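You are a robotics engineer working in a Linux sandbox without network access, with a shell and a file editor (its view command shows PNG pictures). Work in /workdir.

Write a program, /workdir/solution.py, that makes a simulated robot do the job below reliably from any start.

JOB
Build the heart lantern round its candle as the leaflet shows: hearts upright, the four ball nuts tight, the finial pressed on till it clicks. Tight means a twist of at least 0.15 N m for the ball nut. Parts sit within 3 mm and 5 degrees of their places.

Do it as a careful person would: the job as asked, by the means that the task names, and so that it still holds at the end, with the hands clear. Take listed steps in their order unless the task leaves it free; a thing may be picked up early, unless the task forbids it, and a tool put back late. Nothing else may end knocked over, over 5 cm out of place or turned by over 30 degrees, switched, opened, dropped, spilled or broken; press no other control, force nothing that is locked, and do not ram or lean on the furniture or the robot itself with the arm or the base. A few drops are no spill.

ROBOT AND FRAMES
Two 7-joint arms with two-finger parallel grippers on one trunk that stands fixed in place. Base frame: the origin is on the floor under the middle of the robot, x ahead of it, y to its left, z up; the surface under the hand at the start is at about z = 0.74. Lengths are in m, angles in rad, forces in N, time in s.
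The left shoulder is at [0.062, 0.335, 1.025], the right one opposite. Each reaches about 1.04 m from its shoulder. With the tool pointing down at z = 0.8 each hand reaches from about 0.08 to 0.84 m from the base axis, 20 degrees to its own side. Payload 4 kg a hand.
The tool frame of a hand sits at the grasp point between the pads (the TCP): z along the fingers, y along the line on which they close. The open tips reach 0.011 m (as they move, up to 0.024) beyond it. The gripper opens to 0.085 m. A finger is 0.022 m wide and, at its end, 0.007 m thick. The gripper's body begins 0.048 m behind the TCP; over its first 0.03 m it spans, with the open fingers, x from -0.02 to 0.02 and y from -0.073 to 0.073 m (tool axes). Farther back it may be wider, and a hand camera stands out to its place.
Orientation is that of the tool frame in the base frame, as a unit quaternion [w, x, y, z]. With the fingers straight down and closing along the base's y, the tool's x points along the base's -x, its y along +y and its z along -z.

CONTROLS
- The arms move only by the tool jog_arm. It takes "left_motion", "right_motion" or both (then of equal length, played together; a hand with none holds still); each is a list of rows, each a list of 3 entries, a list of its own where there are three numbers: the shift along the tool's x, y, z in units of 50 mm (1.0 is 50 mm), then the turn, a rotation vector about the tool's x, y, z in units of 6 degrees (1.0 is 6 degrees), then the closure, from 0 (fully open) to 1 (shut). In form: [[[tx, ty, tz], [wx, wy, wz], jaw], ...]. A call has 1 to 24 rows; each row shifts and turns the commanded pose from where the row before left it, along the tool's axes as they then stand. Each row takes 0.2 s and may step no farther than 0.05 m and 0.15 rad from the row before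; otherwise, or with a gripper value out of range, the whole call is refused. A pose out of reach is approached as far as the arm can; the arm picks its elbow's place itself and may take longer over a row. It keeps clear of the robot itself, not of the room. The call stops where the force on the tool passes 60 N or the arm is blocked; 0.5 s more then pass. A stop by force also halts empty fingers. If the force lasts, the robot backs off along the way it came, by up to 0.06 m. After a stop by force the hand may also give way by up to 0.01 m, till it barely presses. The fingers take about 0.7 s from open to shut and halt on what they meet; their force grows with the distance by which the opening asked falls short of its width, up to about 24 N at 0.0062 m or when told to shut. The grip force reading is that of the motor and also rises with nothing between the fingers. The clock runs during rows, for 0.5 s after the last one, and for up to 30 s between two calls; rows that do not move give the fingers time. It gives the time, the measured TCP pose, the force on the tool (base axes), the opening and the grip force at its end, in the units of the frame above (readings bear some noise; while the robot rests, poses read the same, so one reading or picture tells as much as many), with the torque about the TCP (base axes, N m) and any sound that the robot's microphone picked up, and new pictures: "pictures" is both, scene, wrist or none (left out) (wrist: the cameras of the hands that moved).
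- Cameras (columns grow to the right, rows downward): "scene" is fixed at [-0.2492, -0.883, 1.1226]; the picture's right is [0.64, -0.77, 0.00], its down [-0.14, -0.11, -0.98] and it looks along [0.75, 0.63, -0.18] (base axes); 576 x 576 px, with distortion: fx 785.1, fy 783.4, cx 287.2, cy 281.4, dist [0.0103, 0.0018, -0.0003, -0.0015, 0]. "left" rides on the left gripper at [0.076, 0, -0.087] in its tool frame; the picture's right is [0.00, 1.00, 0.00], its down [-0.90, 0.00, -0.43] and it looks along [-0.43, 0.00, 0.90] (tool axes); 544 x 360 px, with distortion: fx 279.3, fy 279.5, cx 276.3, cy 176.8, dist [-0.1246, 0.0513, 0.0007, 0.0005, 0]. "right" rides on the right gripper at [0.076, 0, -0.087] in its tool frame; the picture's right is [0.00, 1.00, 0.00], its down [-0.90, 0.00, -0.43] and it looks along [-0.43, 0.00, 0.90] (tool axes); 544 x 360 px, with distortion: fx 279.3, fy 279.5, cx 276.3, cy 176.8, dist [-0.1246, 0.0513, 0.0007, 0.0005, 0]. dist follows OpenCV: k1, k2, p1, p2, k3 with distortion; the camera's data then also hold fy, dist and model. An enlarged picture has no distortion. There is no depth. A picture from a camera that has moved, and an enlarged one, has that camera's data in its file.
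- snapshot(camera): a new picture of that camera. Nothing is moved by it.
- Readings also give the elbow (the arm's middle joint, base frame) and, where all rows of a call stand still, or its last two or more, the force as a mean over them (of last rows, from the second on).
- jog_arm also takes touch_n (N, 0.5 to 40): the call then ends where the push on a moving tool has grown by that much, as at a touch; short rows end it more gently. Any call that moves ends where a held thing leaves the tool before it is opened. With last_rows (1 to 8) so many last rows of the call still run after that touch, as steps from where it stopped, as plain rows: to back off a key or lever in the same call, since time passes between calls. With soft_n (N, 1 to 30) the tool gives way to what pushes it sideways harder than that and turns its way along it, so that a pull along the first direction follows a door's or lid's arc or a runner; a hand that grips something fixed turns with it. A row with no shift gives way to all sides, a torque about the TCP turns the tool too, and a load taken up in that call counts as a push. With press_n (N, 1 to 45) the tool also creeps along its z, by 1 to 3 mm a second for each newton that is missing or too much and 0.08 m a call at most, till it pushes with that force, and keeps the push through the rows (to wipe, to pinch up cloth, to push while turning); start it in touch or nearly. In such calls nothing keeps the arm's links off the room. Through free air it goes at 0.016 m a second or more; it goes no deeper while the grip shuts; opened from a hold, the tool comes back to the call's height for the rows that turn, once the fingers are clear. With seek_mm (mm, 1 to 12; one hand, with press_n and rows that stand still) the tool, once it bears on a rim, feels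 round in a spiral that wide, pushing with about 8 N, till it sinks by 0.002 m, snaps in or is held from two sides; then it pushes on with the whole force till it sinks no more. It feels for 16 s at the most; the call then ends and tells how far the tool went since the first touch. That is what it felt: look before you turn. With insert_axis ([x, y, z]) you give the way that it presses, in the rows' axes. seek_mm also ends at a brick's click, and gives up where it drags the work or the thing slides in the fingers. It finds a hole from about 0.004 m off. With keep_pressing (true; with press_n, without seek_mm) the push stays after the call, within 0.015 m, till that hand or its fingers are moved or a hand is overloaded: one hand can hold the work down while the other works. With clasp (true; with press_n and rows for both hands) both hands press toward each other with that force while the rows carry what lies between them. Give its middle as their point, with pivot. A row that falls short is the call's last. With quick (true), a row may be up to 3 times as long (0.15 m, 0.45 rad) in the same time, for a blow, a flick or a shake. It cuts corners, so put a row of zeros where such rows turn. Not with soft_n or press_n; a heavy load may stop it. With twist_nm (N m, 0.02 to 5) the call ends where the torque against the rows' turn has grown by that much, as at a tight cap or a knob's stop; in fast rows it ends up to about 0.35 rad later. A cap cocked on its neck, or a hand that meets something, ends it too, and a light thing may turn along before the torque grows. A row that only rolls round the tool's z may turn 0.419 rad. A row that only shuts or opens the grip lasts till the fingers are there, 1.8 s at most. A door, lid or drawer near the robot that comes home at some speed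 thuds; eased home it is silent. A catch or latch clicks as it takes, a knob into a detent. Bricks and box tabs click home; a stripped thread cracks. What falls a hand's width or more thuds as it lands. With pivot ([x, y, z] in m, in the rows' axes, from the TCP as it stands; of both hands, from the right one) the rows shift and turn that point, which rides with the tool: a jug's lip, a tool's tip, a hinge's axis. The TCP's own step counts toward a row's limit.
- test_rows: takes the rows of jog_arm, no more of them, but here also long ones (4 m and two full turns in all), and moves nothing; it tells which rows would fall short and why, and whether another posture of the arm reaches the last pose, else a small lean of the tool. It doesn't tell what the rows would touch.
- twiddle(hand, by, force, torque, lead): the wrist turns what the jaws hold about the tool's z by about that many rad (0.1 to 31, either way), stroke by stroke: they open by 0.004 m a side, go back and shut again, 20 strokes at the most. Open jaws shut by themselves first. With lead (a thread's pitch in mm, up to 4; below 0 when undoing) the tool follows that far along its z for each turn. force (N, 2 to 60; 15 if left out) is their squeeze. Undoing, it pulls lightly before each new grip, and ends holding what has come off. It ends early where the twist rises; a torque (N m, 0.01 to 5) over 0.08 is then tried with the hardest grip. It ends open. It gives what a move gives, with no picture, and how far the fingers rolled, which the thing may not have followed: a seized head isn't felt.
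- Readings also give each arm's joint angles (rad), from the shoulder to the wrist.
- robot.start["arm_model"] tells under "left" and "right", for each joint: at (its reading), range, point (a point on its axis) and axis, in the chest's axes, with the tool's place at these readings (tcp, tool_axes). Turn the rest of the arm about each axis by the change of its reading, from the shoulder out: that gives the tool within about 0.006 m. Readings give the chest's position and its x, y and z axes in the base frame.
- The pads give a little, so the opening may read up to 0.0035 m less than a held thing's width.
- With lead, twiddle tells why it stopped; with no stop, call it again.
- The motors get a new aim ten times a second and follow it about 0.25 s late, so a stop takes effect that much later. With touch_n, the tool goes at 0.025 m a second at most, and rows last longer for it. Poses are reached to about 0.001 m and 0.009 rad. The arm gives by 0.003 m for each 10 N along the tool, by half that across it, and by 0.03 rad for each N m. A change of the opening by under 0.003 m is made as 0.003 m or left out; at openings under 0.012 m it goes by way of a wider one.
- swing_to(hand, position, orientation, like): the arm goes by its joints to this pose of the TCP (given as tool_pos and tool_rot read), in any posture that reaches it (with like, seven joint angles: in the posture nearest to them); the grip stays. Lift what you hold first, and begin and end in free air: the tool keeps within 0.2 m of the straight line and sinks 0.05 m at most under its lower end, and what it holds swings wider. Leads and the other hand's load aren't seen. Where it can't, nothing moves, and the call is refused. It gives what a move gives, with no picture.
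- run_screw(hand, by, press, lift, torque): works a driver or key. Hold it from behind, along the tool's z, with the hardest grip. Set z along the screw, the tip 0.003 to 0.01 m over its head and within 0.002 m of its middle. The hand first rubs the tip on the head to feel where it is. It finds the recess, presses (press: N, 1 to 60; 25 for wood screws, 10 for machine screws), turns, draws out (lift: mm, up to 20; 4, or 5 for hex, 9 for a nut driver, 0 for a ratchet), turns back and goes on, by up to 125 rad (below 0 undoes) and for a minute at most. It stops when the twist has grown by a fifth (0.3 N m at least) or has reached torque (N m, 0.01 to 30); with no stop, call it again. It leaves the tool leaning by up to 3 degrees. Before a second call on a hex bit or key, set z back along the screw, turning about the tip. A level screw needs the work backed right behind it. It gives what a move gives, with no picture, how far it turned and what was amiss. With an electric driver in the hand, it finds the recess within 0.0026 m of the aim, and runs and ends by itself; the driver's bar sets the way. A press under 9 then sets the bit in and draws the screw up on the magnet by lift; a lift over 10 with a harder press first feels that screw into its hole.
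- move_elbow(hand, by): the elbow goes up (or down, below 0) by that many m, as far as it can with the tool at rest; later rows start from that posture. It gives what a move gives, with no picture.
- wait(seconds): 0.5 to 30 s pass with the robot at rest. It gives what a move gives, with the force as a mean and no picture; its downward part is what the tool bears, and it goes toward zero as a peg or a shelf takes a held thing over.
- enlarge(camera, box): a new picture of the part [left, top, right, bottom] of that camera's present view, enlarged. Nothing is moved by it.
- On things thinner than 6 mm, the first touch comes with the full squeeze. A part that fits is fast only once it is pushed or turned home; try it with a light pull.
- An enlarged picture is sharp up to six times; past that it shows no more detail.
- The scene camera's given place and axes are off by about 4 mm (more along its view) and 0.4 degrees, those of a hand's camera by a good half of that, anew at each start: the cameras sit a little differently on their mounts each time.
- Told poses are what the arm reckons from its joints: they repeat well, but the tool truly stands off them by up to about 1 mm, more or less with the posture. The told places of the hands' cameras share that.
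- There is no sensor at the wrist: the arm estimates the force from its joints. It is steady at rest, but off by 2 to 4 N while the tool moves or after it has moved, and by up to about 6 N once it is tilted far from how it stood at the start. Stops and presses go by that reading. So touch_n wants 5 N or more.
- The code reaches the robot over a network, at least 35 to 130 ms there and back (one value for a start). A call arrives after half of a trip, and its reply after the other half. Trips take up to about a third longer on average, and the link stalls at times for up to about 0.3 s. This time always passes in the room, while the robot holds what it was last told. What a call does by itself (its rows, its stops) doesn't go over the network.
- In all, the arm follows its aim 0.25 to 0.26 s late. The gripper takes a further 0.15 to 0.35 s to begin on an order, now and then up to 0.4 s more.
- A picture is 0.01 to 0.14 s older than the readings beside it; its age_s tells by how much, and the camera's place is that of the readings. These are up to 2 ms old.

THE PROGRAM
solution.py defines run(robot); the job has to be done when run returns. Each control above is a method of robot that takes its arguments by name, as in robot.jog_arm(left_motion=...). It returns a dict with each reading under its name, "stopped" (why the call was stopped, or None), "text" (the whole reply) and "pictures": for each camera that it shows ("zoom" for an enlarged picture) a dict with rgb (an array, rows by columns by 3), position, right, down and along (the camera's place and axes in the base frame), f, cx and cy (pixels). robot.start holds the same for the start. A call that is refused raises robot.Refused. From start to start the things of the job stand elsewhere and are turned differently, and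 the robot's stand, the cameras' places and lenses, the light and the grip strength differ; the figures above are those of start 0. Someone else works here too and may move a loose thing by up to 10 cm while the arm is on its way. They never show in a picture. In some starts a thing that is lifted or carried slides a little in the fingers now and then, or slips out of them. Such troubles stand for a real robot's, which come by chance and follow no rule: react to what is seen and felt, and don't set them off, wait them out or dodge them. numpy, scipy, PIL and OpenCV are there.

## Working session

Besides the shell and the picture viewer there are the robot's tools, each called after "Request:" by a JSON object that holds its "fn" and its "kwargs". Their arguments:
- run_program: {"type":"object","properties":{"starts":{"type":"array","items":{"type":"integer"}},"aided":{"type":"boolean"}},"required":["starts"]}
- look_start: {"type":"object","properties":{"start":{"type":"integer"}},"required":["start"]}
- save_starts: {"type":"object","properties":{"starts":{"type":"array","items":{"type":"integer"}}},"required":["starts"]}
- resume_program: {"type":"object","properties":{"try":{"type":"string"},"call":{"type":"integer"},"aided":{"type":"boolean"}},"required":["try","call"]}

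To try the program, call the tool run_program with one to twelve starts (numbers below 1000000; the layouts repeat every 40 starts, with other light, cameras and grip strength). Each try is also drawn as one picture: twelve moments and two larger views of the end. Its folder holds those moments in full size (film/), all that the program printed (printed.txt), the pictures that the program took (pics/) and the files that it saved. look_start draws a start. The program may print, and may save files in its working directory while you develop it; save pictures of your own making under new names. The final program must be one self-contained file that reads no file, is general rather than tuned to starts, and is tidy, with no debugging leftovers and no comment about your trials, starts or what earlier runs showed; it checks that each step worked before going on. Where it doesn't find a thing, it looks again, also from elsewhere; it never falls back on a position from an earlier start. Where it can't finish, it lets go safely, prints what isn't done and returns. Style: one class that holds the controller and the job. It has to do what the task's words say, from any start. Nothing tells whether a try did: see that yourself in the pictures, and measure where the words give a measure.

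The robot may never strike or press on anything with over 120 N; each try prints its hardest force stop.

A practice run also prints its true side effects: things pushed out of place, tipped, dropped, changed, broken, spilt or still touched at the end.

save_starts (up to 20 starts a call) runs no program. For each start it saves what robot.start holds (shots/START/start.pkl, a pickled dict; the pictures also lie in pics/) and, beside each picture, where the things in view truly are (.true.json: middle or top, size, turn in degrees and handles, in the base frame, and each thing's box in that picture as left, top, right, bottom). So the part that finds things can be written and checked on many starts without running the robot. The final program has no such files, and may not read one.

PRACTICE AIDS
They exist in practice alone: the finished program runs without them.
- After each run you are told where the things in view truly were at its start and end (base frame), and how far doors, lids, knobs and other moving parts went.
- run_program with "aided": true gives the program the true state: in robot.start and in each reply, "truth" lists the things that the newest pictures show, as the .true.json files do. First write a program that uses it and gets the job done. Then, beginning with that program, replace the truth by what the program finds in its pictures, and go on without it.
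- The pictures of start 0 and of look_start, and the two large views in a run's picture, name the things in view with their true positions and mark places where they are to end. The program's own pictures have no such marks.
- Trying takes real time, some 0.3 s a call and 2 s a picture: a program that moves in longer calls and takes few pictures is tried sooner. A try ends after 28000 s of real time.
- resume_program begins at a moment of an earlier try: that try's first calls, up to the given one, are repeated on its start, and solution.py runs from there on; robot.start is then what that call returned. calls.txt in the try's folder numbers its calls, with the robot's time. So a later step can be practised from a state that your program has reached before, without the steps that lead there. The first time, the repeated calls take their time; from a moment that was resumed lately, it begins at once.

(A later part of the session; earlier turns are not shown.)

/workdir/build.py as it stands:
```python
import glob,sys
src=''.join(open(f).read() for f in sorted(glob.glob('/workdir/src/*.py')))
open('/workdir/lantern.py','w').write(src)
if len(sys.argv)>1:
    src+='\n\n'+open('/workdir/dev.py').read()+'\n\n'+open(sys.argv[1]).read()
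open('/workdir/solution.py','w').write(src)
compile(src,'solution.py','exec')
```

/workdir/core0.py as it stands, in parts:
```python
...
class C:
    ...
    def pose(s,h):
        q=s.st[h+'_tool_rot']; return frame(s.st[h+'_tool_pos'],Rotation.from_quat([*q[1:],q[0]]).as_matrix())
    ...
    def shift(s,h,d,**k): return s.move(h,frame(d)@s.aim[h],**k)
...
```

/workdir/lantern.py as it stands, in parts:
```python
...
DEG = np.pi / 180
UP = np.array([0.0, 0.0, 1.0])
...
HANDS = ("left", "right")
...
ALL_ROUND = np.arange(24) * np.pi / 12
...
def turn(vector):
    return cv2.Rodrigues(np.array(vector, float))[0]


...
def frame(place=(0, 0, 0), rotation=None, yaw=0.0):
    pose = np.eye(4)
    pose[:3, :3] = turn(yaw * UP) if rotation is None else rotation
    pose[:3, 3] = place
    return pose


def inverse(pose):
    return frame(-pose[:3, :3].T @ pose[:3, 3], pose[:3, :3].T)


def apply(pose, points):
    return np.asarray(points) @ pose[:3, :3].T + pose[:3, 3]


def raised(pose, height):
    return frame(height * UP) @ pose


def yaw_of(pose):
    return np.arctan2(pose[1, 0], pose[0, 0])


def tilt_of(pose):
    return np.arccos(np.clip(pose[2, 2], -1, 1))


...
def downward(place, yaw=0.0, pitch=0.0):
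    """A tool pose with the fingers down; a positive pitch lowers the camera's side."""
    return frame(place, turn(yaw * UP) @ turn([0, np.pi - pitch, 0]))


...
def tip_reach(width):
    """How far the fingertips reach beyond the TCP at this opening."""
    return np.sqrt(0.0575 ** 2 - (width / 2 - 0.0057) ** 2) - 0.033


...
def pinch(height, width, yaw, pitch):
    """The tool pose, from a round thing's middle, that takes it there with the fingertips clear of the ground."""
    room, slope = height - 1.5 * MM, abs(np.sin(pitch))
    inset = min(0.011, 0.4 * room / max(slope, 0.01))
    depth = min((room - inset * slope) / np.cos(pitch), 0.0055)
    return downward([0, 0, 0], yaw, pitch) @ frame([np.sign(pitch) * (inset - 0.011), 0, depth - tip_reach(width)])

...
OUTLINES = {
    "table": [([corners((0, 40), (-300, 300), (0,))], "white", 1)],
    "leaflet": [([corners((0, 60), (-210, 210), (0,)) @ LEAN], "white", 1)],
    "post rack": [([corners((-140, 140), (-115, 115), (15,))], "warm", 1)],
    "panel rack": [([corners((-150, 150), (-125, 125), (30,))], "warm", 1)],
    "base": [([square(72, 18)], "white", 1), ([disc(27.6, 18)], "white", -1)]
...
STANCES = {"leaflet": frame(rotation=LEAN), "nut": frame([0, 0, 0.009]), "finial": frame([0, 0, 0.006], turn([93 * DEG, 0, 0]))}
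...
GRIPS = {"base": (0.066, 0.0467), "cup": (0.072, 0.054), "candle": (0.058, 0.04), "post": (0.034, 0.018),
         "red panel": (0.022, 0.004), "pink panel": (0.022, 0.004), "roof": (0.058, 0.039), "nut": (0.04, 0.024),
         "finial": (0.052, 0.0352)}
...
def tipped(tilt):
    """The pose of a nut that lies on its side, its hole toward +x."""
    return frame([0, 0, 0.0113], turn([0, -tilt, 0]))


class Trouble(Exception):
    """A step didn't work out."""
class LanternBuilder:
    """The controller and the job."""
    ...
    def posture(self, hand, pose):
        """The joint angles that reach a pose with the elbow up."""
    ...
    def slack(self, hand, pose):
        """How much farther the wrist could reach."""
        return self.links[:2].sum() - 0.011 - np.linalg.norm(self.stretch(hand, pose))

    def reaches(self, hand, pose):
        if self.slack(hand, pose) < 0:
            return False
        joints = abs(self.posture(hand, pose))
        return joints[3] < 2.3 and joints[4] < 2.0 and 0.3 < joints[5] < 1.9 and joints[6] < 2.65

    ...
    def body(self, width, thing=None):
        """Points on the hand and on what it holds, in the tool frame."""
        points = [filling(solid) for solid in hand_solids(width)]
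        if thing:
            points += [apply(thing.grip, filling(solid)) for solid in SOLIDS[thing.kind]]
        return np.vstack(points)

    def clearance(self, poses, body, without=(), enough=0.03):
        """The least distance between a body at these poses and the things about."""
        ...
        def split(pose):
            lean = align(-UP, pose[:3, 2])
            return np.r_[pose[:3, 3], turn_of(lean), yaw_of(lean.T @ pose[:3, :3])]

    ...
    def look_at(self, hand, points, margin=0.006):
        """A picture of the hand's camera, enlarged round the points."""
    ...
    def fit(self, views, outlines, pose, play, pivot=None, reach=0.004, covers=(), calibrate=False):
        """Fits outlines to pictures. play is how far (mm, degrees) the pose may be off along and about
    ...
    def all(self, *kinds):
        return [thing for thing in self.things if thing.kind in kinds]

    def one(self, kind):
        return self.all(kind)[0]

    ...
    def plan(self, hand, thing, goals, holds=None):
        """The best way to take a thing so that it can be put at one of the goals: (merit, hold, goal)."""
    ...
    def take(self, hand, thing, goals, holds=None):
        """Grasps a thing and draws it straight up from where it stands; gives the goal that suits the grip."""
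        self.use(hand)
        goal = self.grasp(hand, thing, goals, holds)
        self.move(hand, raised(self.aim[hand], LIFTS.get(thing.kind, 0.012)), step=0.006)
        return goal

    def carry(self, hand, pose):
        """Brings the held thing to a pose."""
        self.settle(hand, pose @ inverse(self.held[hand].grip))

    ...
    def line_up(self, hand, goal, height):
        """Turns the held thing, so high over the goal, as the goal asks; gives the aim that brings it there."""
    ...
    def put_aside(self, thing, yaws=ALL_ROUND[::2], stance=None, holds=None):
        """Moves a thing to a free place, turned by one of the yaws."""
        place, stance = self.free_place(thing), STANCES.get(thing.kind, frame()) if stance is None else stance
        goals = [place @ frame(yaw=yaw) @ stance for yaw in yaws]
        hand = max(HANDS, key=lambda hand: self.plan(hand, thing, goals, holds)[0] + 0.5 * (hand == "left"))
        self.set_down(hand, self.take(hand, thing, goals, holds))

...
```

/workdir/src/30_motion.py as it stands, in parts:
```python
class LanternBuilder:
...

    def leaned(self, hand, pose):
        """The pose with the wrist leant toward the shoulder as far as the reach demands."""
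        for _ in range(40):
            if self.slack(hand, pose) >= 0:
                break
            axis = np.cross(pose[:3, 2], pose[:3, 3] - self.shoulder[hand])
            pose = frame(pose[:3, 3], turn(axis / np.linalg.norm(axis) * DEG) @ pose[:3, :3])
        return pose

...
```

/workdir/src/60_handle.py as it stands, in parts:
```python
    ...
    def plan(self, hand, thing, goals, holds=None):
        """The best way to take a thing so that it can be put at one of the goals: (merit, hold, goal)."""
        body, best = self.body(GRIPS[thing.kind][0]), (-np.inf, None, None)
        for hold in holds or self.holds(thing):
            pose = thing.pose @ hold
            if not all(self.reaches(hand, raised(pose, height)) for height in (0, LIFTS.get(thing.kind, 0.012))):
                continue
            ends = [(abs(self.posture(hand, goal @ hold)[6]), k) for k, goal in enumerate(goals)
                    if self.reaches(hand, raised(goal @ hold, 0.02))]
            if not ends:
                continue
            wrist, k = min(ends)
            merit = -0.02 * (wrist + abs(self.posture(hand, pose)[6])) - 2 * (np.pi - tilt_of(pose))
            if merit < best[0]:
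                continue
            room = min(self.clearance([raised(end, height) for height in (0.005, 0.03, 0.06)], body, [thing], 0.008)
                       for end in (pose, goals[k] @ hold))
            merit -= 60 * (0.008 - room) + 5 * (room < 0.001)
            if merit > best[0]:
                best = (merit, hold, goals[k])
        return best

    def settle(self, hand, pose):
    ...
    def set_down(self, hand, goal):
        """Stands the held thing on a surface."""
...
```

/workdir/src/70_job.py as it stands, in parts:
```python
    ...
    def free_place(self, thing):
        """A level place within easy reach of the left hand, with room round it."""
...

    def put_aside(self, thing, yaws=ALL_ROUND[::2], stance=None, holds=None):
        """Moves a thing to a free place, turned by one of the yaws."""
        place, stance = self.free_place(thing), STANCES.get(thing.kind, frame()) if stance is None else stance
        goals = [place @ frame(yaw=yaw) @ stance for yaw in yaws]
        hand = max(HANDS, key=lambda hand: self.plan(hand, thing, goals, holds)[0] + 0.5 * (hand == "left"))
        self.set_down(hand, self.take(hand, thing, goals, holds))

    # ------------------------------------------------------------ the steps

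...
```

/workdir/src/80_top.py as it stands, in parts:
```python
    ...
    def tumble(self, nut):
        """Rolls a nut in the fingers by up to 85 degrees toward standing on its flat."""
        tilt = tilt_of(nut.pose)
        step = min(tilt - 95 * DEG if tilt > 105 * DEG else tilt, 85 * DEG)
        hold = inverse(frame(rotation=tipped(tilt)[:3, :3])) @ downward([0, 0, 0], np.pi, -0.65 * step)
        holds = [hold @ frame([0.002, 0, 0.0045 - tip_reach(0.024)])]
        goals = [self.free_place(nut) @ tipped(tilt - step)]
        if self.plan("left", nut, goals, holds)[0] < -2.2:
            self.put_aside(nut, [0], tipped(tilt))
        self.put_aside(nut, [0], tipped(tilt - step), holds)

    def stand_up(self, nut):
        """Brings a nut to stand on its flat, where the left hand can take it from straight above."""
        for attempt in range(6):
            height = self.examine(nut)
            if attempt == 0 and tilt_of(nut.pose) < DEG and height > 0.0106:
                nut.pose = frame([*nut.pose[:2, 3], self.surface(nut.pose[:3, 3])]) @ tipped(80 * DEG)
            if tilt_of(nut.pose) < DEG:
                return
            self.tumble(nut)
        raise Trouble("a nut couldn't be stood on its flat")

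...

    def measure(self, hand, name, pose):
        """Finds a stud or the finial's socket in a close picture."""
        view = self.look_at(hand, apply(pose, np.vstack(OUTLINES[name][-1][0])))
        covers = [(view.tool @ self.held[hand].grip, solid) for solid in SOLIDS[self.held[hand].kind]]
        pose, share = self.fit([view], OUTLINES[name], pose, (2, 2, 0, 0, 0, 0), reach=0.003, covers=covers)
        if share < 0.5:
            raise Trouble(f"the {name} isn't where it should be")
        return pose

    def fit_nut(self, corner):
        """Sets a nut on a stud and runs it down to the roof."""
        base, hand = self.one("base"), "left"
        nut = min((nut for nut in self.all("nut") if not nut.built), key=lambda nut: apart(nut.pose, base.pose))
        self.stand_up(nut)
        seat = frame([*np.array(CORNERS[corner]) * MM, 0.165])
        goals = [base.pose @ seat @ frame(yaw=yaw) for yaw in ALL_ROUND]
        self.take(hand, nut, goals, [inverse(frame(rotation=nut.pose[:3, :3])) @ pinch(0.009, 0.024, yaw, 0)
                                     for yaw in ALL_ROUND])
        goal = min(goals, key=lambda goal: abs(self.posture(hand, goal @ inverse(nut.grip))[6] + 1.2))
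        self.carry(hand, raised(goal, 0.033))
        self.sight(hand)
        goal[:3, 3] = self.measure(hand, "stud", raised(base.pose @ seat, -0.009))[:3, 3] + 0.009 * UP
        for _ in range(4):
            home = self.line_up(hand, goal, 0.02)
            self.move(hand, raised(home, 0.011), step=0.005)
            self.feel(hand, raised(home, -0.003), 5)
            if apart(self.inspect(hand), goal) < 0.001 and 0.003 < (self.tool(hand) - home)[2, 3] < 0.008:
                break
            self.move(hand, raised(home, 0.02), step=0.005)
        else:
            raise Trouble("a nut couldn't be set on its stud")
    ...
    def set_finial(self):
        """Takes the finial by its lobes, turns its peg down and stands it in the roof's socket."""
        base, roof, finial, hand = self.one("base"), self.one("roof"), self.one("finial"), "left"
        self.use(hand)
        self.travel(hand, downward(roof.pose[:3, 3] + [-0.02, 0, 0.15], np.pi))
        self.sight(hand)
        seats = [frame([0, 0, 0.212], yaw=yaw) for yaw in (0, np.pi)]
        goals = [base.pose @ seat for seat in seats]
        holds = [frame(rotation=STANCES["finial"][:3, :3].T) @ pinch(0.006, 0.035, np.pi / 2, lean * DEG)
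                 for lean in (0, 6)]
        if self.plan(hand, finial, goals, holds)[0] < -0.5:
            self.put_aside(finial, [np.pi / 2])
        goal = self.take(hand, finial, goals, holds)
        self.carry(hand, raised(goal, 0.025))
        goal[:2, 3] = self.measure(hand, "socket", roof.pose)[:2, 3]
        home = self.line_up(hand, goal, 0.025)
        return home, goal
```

Request:
{"fn": "resume_program", "kwargs": {"try": "017_start1", "call": 384}}

```text
start 1: the program crashed; ended at 752 s after 20 calls; force stops 0; side effects: none; picture: runs/020_start1/film.png
truly, at the start (base frame, m): lantern base middle [0.563, -0.055, 0.749], turned -108.0 degrees; corner post middle [0.651, 0.381, 0.821], turned -91.0 degrees; red heart panel middle [0.679, -0.27, 0.807], turned -93.0 degrees; corner post middle [0.65, 0.323, 0.821], turned -91.0 degrees; pink heart panel middle [0.672, -0.398, 0.807], turned -93.0 degrees; corner post middle [0.648, 0.265, 0.821], turned -91.0 degrees; red heart panel middle [0.617, -0.395, 0.807], turned -93.0 degrees; corner post middle [0.647, 0.207, 0.821], turned -91.0 degrees; pink heart panel middle [0.624, -0.268, 0.807], turned -93.0 degrees; gold candle cup middle [0.554, 0.296, 0.769], turned -91.0 degrees; battery pillar candle middle [0.556, 0.376, 0.799], turned -91.0 degrees; lantern roof middle [0.489, -0.325, 0.787], turned -93.0 degrees; ball nut middle [0.377, 0.24, 0.751], turned 86.0 degrees; ball nut middle [0.657, 0.459, 0.751], turned -107.0 degrees; ball nut middle [0.441, -0.03, 0.751], turned 80.0 degrees; ball nut middle [0.382, 0.05, 0.751], turned 29.0 degrees
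truly, at the end (base frame, m): lantern base middle [0.492, -0.01, 0.749], turned -90.0 degrees; corner post middle [0.436, 0.045, 0.825], turned 90.0 degrees; red heart panel middle [0.437, -0.009, 0.822], turned -89.0 degrees; pink heart panel middle [0.491, 0.045, 0.822], turned 180.0 degrees; corner post middle [0.546, -0.065, 0.825], turned -90.0 degrees; red heart panel middle [0.547, -0.009, 0.822], turned 90.0 degrees; corner post middle [0.436, -0.065, 0.824], turned 177.0 degrees; pink heart panel middle [0.492, -0.065, 0.822], turned 0.0 degrees; gold candle cup middle [0.491, -0.01, 0.759], turned -91.0 degrees; battery pillar candle middle [0.491, -0.01, 0.793], turned -122.0 degrees; lantern roof middle [0.491, -0.01, 0.905], turned -90.0 degrees; ball nut middle [0.436, -0.065, 0.907], turned 108.0 degrees; ball nut middle [0.657, 0.459, 0.751], turned -107.0 degrees; ball nut middle [0.464, 0.309, 0.766], turned 110.0 degrees; ball nut middle [0.484, 0.239, 0.766], turned 59.0 degrees; heart finial middle [0.619, 0.3, 0.762], turned 91.0 degrees
(636.0,87.0,746.0) y0.0 t87.0
  fit73 sight #389 (490.0,-9.6,888.0) y0.1 t0.0 d [-1.1  1.4  0. ] q1.00
  fit74 spot #392 (636.8,88.9,746.0) y-0.3 t87.0 d [ 0.3 -0.3  0. ] q0.88
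  fit75 inspect #400 (632.9,300.3,776.7) y89.7 t86.7 d [ 0.1 -0.1  0.3] q0.75
  #402 t749 l  (634.2,300.5,779.5) y0.7 t0.7 F [1.3, 0.7, 0.5] Mz 0.06 w35.3 q0.1,-0.0 {'touch_n': 5} STOP 3: touch 
Traceback (most recent call last):
  File "solution.py", line 1295, in run
    home,goal=s.set_finial(); s.verbose=True
              ~~~~~~~~~~~~^^
  File "solution.py", line 1228, in set_finial
    goal = self.take(hand, finial, goals, holds)
  File "solution.py", line 922, in take
    goal = self.grasp(hand, thing, goals, holds)
  File "solution.py", line 894, in grasp
    raise Trouble(f"there is no room or reach to take the {thing.kind}")
<run_path>.Trouble: there is no room or reach to take the finial
```

```bash
cd /workdir && cat > ck.py <<'EOF'
import pickle
from lantern import *
np.set_printoptions(suppress=True,precision=3,linewidth=200)
def load(name):
    s=LanternBuilder.__new__(LanternBuilder); s.__dict__.update(pickle.load(open('/workdir/runs/%s/ckpt_%s.pkl'%tuple(name.split('/')),'rb')))
    s.wall=s.fixtures[1][0][1,3]
    for t in s.things:
        if not hasattr(t,'on'): t.on=s.one('base') if t.built else None
    return s
EOF
python3 - <<'EOF'
from ck import *
s=load('017_start1/seated'); f=s.one('finial'); base=s.one('base'); s.held['left']=None
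f.pose=frame([.633,.3,.755],yaw=np.pi/2)@STANCES['finial']
hold=frame(rotation=STANCES["finial"][:3, :3].T) @ pinch(0.006, 0.035, np.pi / 2, 0)
for yaw in (0,np.pi):
    g=base.pose@frame([0,0,.212],yaw=yaw)@hold
    print(g,s.posture('left',g),s.slack('left',g),s.reaches('left',g),s.clearance([raised(g,.005)],s.body(.052),[f]))
print(s.reaches('left',f.pose@hold),s.clearance([raised(f.pose@hold,.005)],s.body(.052),[f]))
EOF
```

```text
[[-0.    -1.     0.008  0.491]
 [ 0.052 -0.008 -0.999  0.008]
 [ 0.999 -0.     0.052  0.951]
 [ 0.     0.     0.     1.   ]] [ 0.043  1.03   0.     1.888 -1.632  1.61   2.918] 0.2843939002826127 False 0.020629143746824646
[[ 0.     1.    -0.008  0.491]
 [-0.052  0.008  0.999 -0.03 ]
 [ 0.999 -0.     0.052  0.951]
 [ 0.     0.     0.     1.   ]] [ 0.997  1.637  0.     0.105  1.399  2.568 -1.807] -0.08338856652720206 False 0.020629143746824657
True 0.008978796194570884
```

```bash
cd /workdir && python3 - <<'EOF'
s=open('src/80_top.py').read()
a=s.index('    def measure('); b=s.index('    def fit_nut(')
s=s[:a]+'''    def measure(self, hand, name, pose, stations):
        """Finds a stud or the finial's socket in close pictures, taken with the held thing at the stations."""
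        views = []
        for station in stations:
            self.carry(hand, station)
            views.append(self.look_at(hand, apply(pose, np.vstack(OUTLINES[name][-1][0]))))
        pose, share = self.fit(views, OUTLINES[name], pose, (2, 2, len(views) - 1, 0, 0, 0), reach=0.003)
        if share < 0.45:
            raise Trouble(f"the {name} isn't where it should be")
        return pose

'''+s[b:]
s=s.replace('''        goal[:3, 3] = self.measure(hand, "stud", raised(base.pose @ seat, -0.009))[:3, 3] + 0.009 * UP
''','''        stud = self.measure(hand, "stud", raised(base.pose @ seat, -0.009), [raised(goal, 0.033)])
        goal[:3, 3] = apply(stud, 0.009 * UP)
''')
a=s.index('        holds = [frame(rotation=STANCES["finial"]')
s=s[:a]+'''        holds = [frame(rotation=STANCES["finial"][:3, :3].T) @ pinch(0.006, 0.035, -np.pi / 2, -28 * DEG)]
        if self.plan(hand, finial, goals, holds)[0] < -1.2:
            self.put_aside(finial, [-np.pi / 2])
        goal = self.take(hand, finial, goals, holds)
        socket = self.measure(hand, "socket", roof.pose, [raised(goal, height) for height in (0.06, 0.022)])
        goal[:3, 3] = apply(socket, 0.064 * UP)
        home = self.line_up(hand, goal, 0.022)
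        return home, goal
'''
open('src/80_top.py','w').write(s)
EOF
python3 build.py x_b.py
```

```text
(no output)
```

Request:
{"fn": "resume_program", "kwargs": {"try": "017_start1", "call": 384}}

```text
start 1: the program crashed; ended at 752 s after 20 calls; force stops 0; side effects: none; picture: runs/021_start1/film.png
truly, at the start (base frame, m): lantern base middle [0.563, -0.055, 0.749], turned -108.0 degrees; corner post middle [0.651, 0.381, 0.821], turned -91.0 degrees; red heart panel middle [0.679, -0.27, 0.807], turned -93.0 degrees; corner post middle [0.65, 0.323, 0.821], turned -91.0 degrees; pink heart panel middle [0.672, -0.398, 0.807], turned -93.0 degrees; corner post middle [0.648, 0.265, 0.821], turned -91.0 degrees; red heart panel middle [0.617, -0.395, 0.807], turned -93.0 degrees; corner post middle [0.647, 0.207, 0.821], turned -91.0 degrees; pink heart panel middle [0.624, -0.268, 0.807], turned -93.0 degrees; gold candle cup middle [0.554, 0.296, 0.769], turned -91.0 degrees; battery pillar candle middle [0.556, 0.376, 0.799], turned -91.0 degrees; lantern roof middle [0.489, -0.325, 0.787], turned -93.0 degrees; ball nut middle [0.377, 0.24, 0.751], turned 86.0 degrees; ball nut middle [0.657, 0.459, 0.751], turned -107.0 degrees; ball nut middle [0.441, -0.03, 0.751], turned 80.0 degrees; ball nut middle [0.382, 0.05, 0.751], turned 29.0 degrees
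truly, at the end (base frame, m): lantern base middle [0.492, -0.01, 0.749], turned -90.0 degrees; corner post middle [0.436, 0.045, 0.825], turned 90.0 degrees; red heart panel middle [0.437, -0.009, 0.822], turned -89.0 degrees; pink heart panel middle [0.491, 0.045, 0.822], turned 180.0 degrees; corner post middle [0.546, -0.065, 0.825], turned -90.0 degrees; red heart panel middle [0.547, -0.009, 0.822], turned 90.0 degrees; corner post middle [0.436, -0.065, 0.824], turned 177.0 degrees; pink heart panel middle [0.492, -0.065, 0.822], turned 0.0 degrees; gold candle cup middle [0.491, -0.01, 0.759], turned -91.0 degrees; battery pillar candle middle [0.491, -0.01, 0.793], turned -122.0 degrees; lantern roof middle [0.491, -0.01, 0.905], turned -90.0 degrees; ball nut middle [0.436, -0.065, 0.907], turned 108.0 degrees; ball nut middle [0.657, 0.459, 0.751], turned -107.0 degrees; ball nut middle [0.464, 0.309, 0.766], turned 110.0 degrees; ball nut middle [0.484, 0.239, 0.766], turned 59.0 degrees; heart finial middle [0.649, 0.299, 0.762], turned -90.0 degrees
(636.0,87.0,746.0) y0.0 t87.0
  fit73 sight #389 (490.0,-9.6,888.0) y0.1 t0.0 d [-1.   1.5  0. ] q1.00
  fit74 spot #392 (637.2,88.7,746.0) y0.2 t87.0 d [-0.1  0.3  0. ] q0.75
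  fit75 inspect #400 (633.5,299.3,776.2) y-89.3 t87.6 d [ 0.2 -0.7  0.6] q0.72
  #402 t749 l  (632.5,300.2,780.3) y-1.3 t1.1 F [-0.3, 0.5, 0.6] Mz 0.1 w35.3 q-0.1,-0.1 {'touch_n': 5} STOP 3: touch 
Traceback (most recent call last):
  File "solution.py", line 1297, in run
    home,goal=s.set_finial(); s.verbose=True
              ~~~~~~~~~~~~^^
  File "solution.py", line 1230, in set_finial
    goal = self.take(hand, finial, goals, holds)
  File "solution.py", line 922, in take
    goal = self.grasp(hand, thing, goals, holds)
  File "solution.py", line 894, in grasp
    raise Trouble(f"there is no room or reach to take the {thing.kind}")
<run_path>.Trouble: there is no room or reach to take the finial
```

```bash
cd /workdir && python3 - <<'EOF'
from ck import *
s=load('017_start1/seated'); f=s.one('finial'); base=s.one('base'); s.held['left']=None
f.pose=frame([.633,.3,.755],yaw=-np.pi/2)@STANCES['finial']
hold=frame(rotation=STANCES["finial"][:3, :3].T) @ pinch(0.006, 0.035, -np.pi / 2, -28*DEG)
for yaw in (0,np.pi):
    g=base.pose@frame([0,0,.212],yaw=yaw)@hold
    print(g[:3,2:].T,s.posture('left',g),s.slack('left',g),s.reaches('left',g),s.clearance([raised(g,.005)],s.body(.052),[f]))
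for x in (.5,.55,.6,.633):
  for yaw in (-90,-60,-30,0):
    f.pose=frame([x,.3,.755],yaw=yaw*DEG)@STANCES['finial']
    print(x,yaw,s.posture('left',f.pose@hold),s.reaches('left',f.pose@hold),'%.4f'%s.clearance([raised(f.pose@hold,.005)],s.body(.052),[f]))
EOF
```

```text
[[ 0.008 -0.906 -0.423]
 [ 0.491  0.01   0.954]] [ 0.103  0.683  0.     1.898 -1.417  1.147 -0.618] 0.2874069221958296 True 0.020202871087213647
[[-0.008  0.906 -0.423]
 [ 0.491 -0.032  0.954]] [0.979 1.449 0.    0.105 0.883 2.439 1.021] -0.05887880896471376 False 0.020202871087213664
0.5 -90 [ 0.119  0.625  0.     2.359  2.97   0.333 -3.084] False 0.0087
0.5 -60 [ 0.336  0.648  0.     2.244  1.788  0.373 -2.601] True 0.0050
0.5 -30 [ 0.419  0.713  0.     2.012  0.981  0.597 -2.343] True -0.0070
0.5 0 [ 0.394  0.804  0.     1.746  0.594  0.886 -2.414] True -0.0054
0.55 -90 [ 0.102  0.659  0.     2.201  2.91   0.21  -3.005] False 0.0087
0.55 -60 [ 0.292  0.689  0.     2.089  1.533  0.349 -2.284] True 0.0087
0.55 -30 [ 0.374  0.766  0.     1.853  0.885  0.643 -2.176] True 0.0087
0.55 0 [ 0.357  0.871  0.     1.568  0.564  0.966 -2.316] True 0.0087
0.6 -90 [ 0.089  0.705  0.     2.037  2.697  0.097 -2.777] False 0.0087
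0.6 -60 [ 0.259  0.741  0.     1.927  1.259  0.355 -1.96 ] True 0.0087
0.6 -30 [ 0.337  0.828  0.     1.683  0.797  0.701 -2.024] True 0.0087
0.6 0 [ 0.327  0.949  0.     1.372  0.536  1.057 -2.221] True 0.0087
0.633 -90 [ 0.082  0.741  0.     1.926  1.884  0.041 -1.957] False 0.0087
0.633 -60 [ 0.24   0.78   0.     1.815  1.088  0.375 -1.76 ] True 0.0087
0.633 -30 [ 0.316  0.874  0.     1.562  0.744  0.746 -1.931] True 0.0087
0.633 0 [ 0.309  1.008  0.     1.227  0.519  1.124 -2.16 ] True 0.0087
```

```bash
cd /workdir && python3 - <<'EOF'
def sub(f,a,b):
    s=open(f).read(); assert s.count(a)==1,(f,a,s.count(a)); open(f,'w').write(s.replace(a,b))
s=open('src/80_top.py').read()
a=s.index('        hold = inverse(frame(rotation=tipped'); b=s.index('    def stand_up(')
s=s[:a]+'''        hold = frame(rotation=turn([0, tilt, 0])) @ downward([0, 0, 0], np.pi, -step / 2)
        holds = [hold @ frame([0, 0, 0.0037 - tip_reach(0.024)])]
        goals = [self.free_place(nut) @ frame(yaw=yaw) @ tipped(tilt - step) for yaw in ALL_ROUND]
        self.stage(nut, tipped(tilt), goals, holds)
        self.set_down("left", self.take("left", nut, goals, holds))

'''+s[b:]
s=s.replace('''        if self.plan(hand, finial, goals, holds)[0] < -1.2:
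            self.put_aside(finial, [-np.pi / 2])
''','''        self.stage(finial, STANCES["finial"], goals, holds)
''')
open('src/80_top.py','w').write(s)
s=open('src/70_job.py').read()
a=s.index('    def put_aside('); b=s.index('    # ------------------------------------------------------------ the steps')
s=s[:a]+'''    def shift(self, thing, goals):
        """Moves a thing to one of the goals, with the hand that suits it."""
        hand = max(HANDS, key=lambda hand: self.plan(hand, thing, goals)[0] + 0.5 * (hand == "left"))
        self.set_down(hand, self.take(hand, thing, goals))

    def put_aside(self, thing):
        place, stance = self.free_place(thing), STANCES.get(thing.kind, frame())
        self.shift(thing, [place @ frame(yaw=yaw) @ stance for yaw in ALL_ROUND[::2]])

    def stage(self, thing, stance, goals, holds):
        """Lays a thing so that the left hand can take it with one of the holds and bring it to a goal."""
        place, here = self.free_place(thing), thing.pose
        poses, merits = [here] + [place @ frame(yaw=yaw) @ stance for yaw in ALL_ROUND], []
        for thing.pose in poses:
            merits.append(self.plan("left", thing, goals, holds)[0])
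        thing.pose = here
        if merits[0] < max(merits) - 0.1:
            self.shift(thing, [pose for pose, merit in zip(poses, merits) if merit > max(merits) - 0.03])

'''+s[b:]
open('src/70_job.py','w').write(s)
sub('src/60_handle.py','''            ends = [(abs(self.posture(hand, goal @ hold)[6]), k) for k, goal in enumerate(goals)
                    if self.reaches(hand, raised(goal @ hold, 0.02))]
            if not ends:
                continue
            wrist, k = min(ends)
            merit = -0.02 * (wrist + abs(self.posture(hand, pose)[6])) - 2 * (np.pi - tilt_of(pose))
            if merit < best[0]:
                continue
            room = min(self.clearance([raised(end, height) for height in (0.005, 0.03, 0.06)], body, [thing], 0.008)
                       for end in (pose, goals[k] @ hold))
            merit -= 60 * (0.008 - room) + 5 * (room < 0.001)
            if merit > best[0]:
                best = (merit, hold, goals[k])
        return best
''','''            merit = -self.strain(hand, pose) - 2 * (np.pi - tilt_of(pose))
            if merit < best[0]:
                continue
            merit -= cramp(pose)
            for strain, k in sorted((self.strain(hand, goal @ hold), k) for k, goal in enumerate(goals)
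                                    if self.reaches(hand, raised(goal @ hold, 0.02))):
                if merit - strain > best[0] and (total := merit - strain - cramp(goals[k] @ hold)) > best[0]:
                    best = (total, hold, goals[k])
        return best
''')
sub('src/60_handle.py','''        body, best = self.body(GRIPS[thing.kind][0]), (-np.inf, None, None)
''','''        body, best = self.body(GRIPS[thing.kind][0]), (-np.inf, None, None)

        def cramp(pose):
            room = self.clearance([raised(pose, height) for height in (0.008, 0.03, 0.06)], body, [thing], 0.008)
            return 60 * (0.008 - room) + 5 * (room < 0.001)

''')
sub('src/30_motion.py','''    def leaned(self''','''    def strain(self, hand, pose):
        """How awkward a pose is for the wrist: rolled far, nearly straight or bent far."""
        bend, roll = abs(self.posture(hand, pose)[5:])
        return 0.02 * roll + 0.5 * (max(roll - 2.3, 0) + max(0.55 - bend, 0) + max(bend - 1.7, 0))

    def leaned(self''')
EOF
python3 build.py x_b.py; cat > t7.py <<'EOF'
from ck import *
import time
for name in ('017_start1/seated','019_start7/survey','019_start9/survey','019_start10/survey','019_start11/survey'):
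    s=load(name); f=s.one('finial'); base=s.one('base'); s.held['left']=None
    base.pose=s.site
    for t in s.all('post','cup','candle','red panel','pink panel'): t.pose=base.pose
    s.one('roof').pose=raised(base.pose,.148)
    nut=s.all('nut')[1]; place=s.free_place(nut); print(name,'site',s.site[:2,3],'place',place[:3,3],'wall %.2f'%s.wall)
    for tilt,step in ((164,69),(95,85)):
        tilt*=DEG; step*=DEG; t0=time.time()
        hold = frame(rotation=turn([0, tilt, 0])) @ downward([0, 0, 0], np.pi, -step / 2)
        holds = [hold @ frame([0, 0, 0.0037 - tip_reach(0.024)])]
        goals = [place @ frame(yaw=yaw) @ tipped(tilt - step) for yaw in ALL_ROUND]
        out=[]
        for yaw in ALL_ROUND:
            nut.pose=place@frame(yaw=yaw)@tipped(tilt); m,h,g=s.plan('left',nut,goals,holds)
            if m>-5: out.append('%d:%.2f>%d'%(round(yaw/DEG),m,round(yaw_of(g@inverse(tipped(tilt-step)))/DEG)))
        print('  ',*out,'%.1fs'%(time.time()-t0))
    place=s.free_place(f); goals=[base.pose@frame([0,0,.212],yaw=y) for y in (0,np.pi)]; out=[]
    holds = [frame(rotation=STANCES["finial"][:3, :3].T) @ pinch(0.006, 0.035, -np.pi / 2, -28 * DEG)]
    for yaw in ALL_ROUND:
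        f.pose=place@frame(yaw=yaw)@STANCES['finial']; m,h,g=s.plan('left',f,goals,holds)
        if m>-5: out.append('%d:%.2f'%(round(yaw/DEG),m))
    print('   F',*out)
EOF
python3 t7.py
```

```text
017_start1/seated site [ 0.49 -0.01] place [0.633 0.3   0.755] wall 0.54
   30:-1.32>-60 45:-1.26>-60 60:-1.26>-60 75:-1.26>-60 90:-1.26>-60 105:-1.28>-60 120:-1.34>-60 225:-1.42>-60 240:-1.31>-60 300:-1.26>-60 315:-1.28>-60 330:-1.41>-60 0.2s
   45:-1.62>-150 60:-1.56>-150 75:-1.54>-150 90:-1.54>-150 105:-1.56>-150 315:-1.67>-150 0.2s
   F 0:-1.05 15:-1.11 30:-1.17 135:-1.19 150:-1.12 165:-1.06 180:-1.03 195:-1.03 210:-1.04 225:-1.11 300:-1.13 315:-1.05 330:-1.03 345:-1.03
019_start7/survey site [0.5 0. ] place [0.619 0.29  0.755] wall 0.57
   30:-1.35>45 45:-1.26>45 60:-1.26>45 75:-1.26>45 90:-1.26>45 105:-1.30>45 120:-1.36>45 135:-1.48>45 225:-1.38>45 240:-1.32>45 255:-1.27>45 270:-1.26>45 285:-1.26>45 300:-1.26>45 315:-1.29>45 330:-1.47>45 0.2s
   45:-1.65>-150 60:-1.58>-150 75:-1.56>-150 90:-1.56>-150 105:-1.59>-150 120:-1.68>-150 240:-1.60>-150 255:-1.82>-150 285:-1.82>-150 300:-1.61>-150 315:-1.72>-150 0.2s
   F 0:-1.06 15:-1.12 30:-1.18 135:-1.20 150:-1.13 165:-1.08 180:-1.04 195:-1.03 210:-1.04 225:-1.12 300:-1.16 315:-1.06 330:-1.03 345:-1.04
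019_start9/survey site [ 0.49 -0.01] place [0.541 0.2   0.755] wall 0.54
   30:-1.36>-45 45:-1.30>-45 60:-1.28>-45 75:-1.30>-45 90:-1.39>-45 105:-1.38>-45 225:-1.38>-45 240:-1.33>-45 255:-1.29>-45 270:-1.28>-45 285:-1.30>-45 300:-1.38>-45 0.2s
   45:-1.69>120 210:-1.73>120 225:-1.67>120 240:-1.64>120 255:-1.62>120 270:-1.64>120 285:-1.69>120 0.2s
   F 0:-1.15 15:-1.20 150:-1.18 165:-1.15 180:-1.13 195:-1.14 210:-1.25 315:-1.22 330:-1.14 345:-1.13
019_start10/survey site [0.527 0.   ] place [0.537 0.27  0.755] wall 0.54
   45:-1.35>-15 60:-1.30>-15 75:-1.30>-15 90:-1.32>-15 105:-1.36>-15 120:-1.42>-15 225:-1.42>-15 240:-1.36>-15 255:-1.32>-15 270:-1.30>-15 285:-1.31>-15 300:-1.35>-15 0.2s
   60:-1.68>135 75:-1.64>135 90:-1.64>135 105:-1.67>135 120:-1.71>135 225:-1.70>135 240:-1.66>135 0.2s
   F 0:-1.03 15:-1.04 30:-1.15 135:-1.07 150:-1.04 165:-1.03 180:-1.03 195:-1.03 210:-1.03 225:-1.09 285:-1.13 300:-1.04 315:-1.03 330:-1.03 345:-1.03
019_start11/survey site [0.529 0.   ] place [0.539 0.27  0.755] wall 0.54
   45:-1.35>0 60:-1.30>0 75:-1.30>0 90:-1.32>0 105:-1.36>0 120:-1.42>0 225:-1.42>0 240:-1.36>0 255:-1.32>0 270:-1.30>0 285:-1.30>0 300:-1.35>0 0.2s
   60:-1.67>135 75:-1.64>135 90:-1.64>135 105:-1.66>135 120:-1.70>135 225:-1.70>135 240:-1.66>135 0.2s
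   F 0:-1.03 15:-1.04 135:-1.06 150:-1.04 165:-1.03 180:-1.03 195:-1.03 210:-1.02 225:-1.10 285:-1.12 300:-1.02 315:-1.03 330:-1.03 345:-1.03
```

```bash
cd /workdir && ls && wc -l src/*.py dev.py x_b.py
```

```text
__pycache__
build.py
ck.py
ckpt
core0.py
dev.py
lantern.py
lib0.py
mont.py
pics
runs
shots
solution.py
src
start0
sv.py
t1.py
t2.py
t3.py
t4.py
t4b.py
t5.py
t6.py
t7.py
v
vis0.py
x_a.py
x_b.py
x_survey.py
  212 src/10_head.py
   78 src/20_kit.py
  197 src/30_motion.py
  167 src/40_vision.py
  184 src/50_find.py
  148 src/60_handle.py
  105 src/70_job.py
  158 src/80_top.py
   53 dev.py
   21 x_b.py
 1323 total
```

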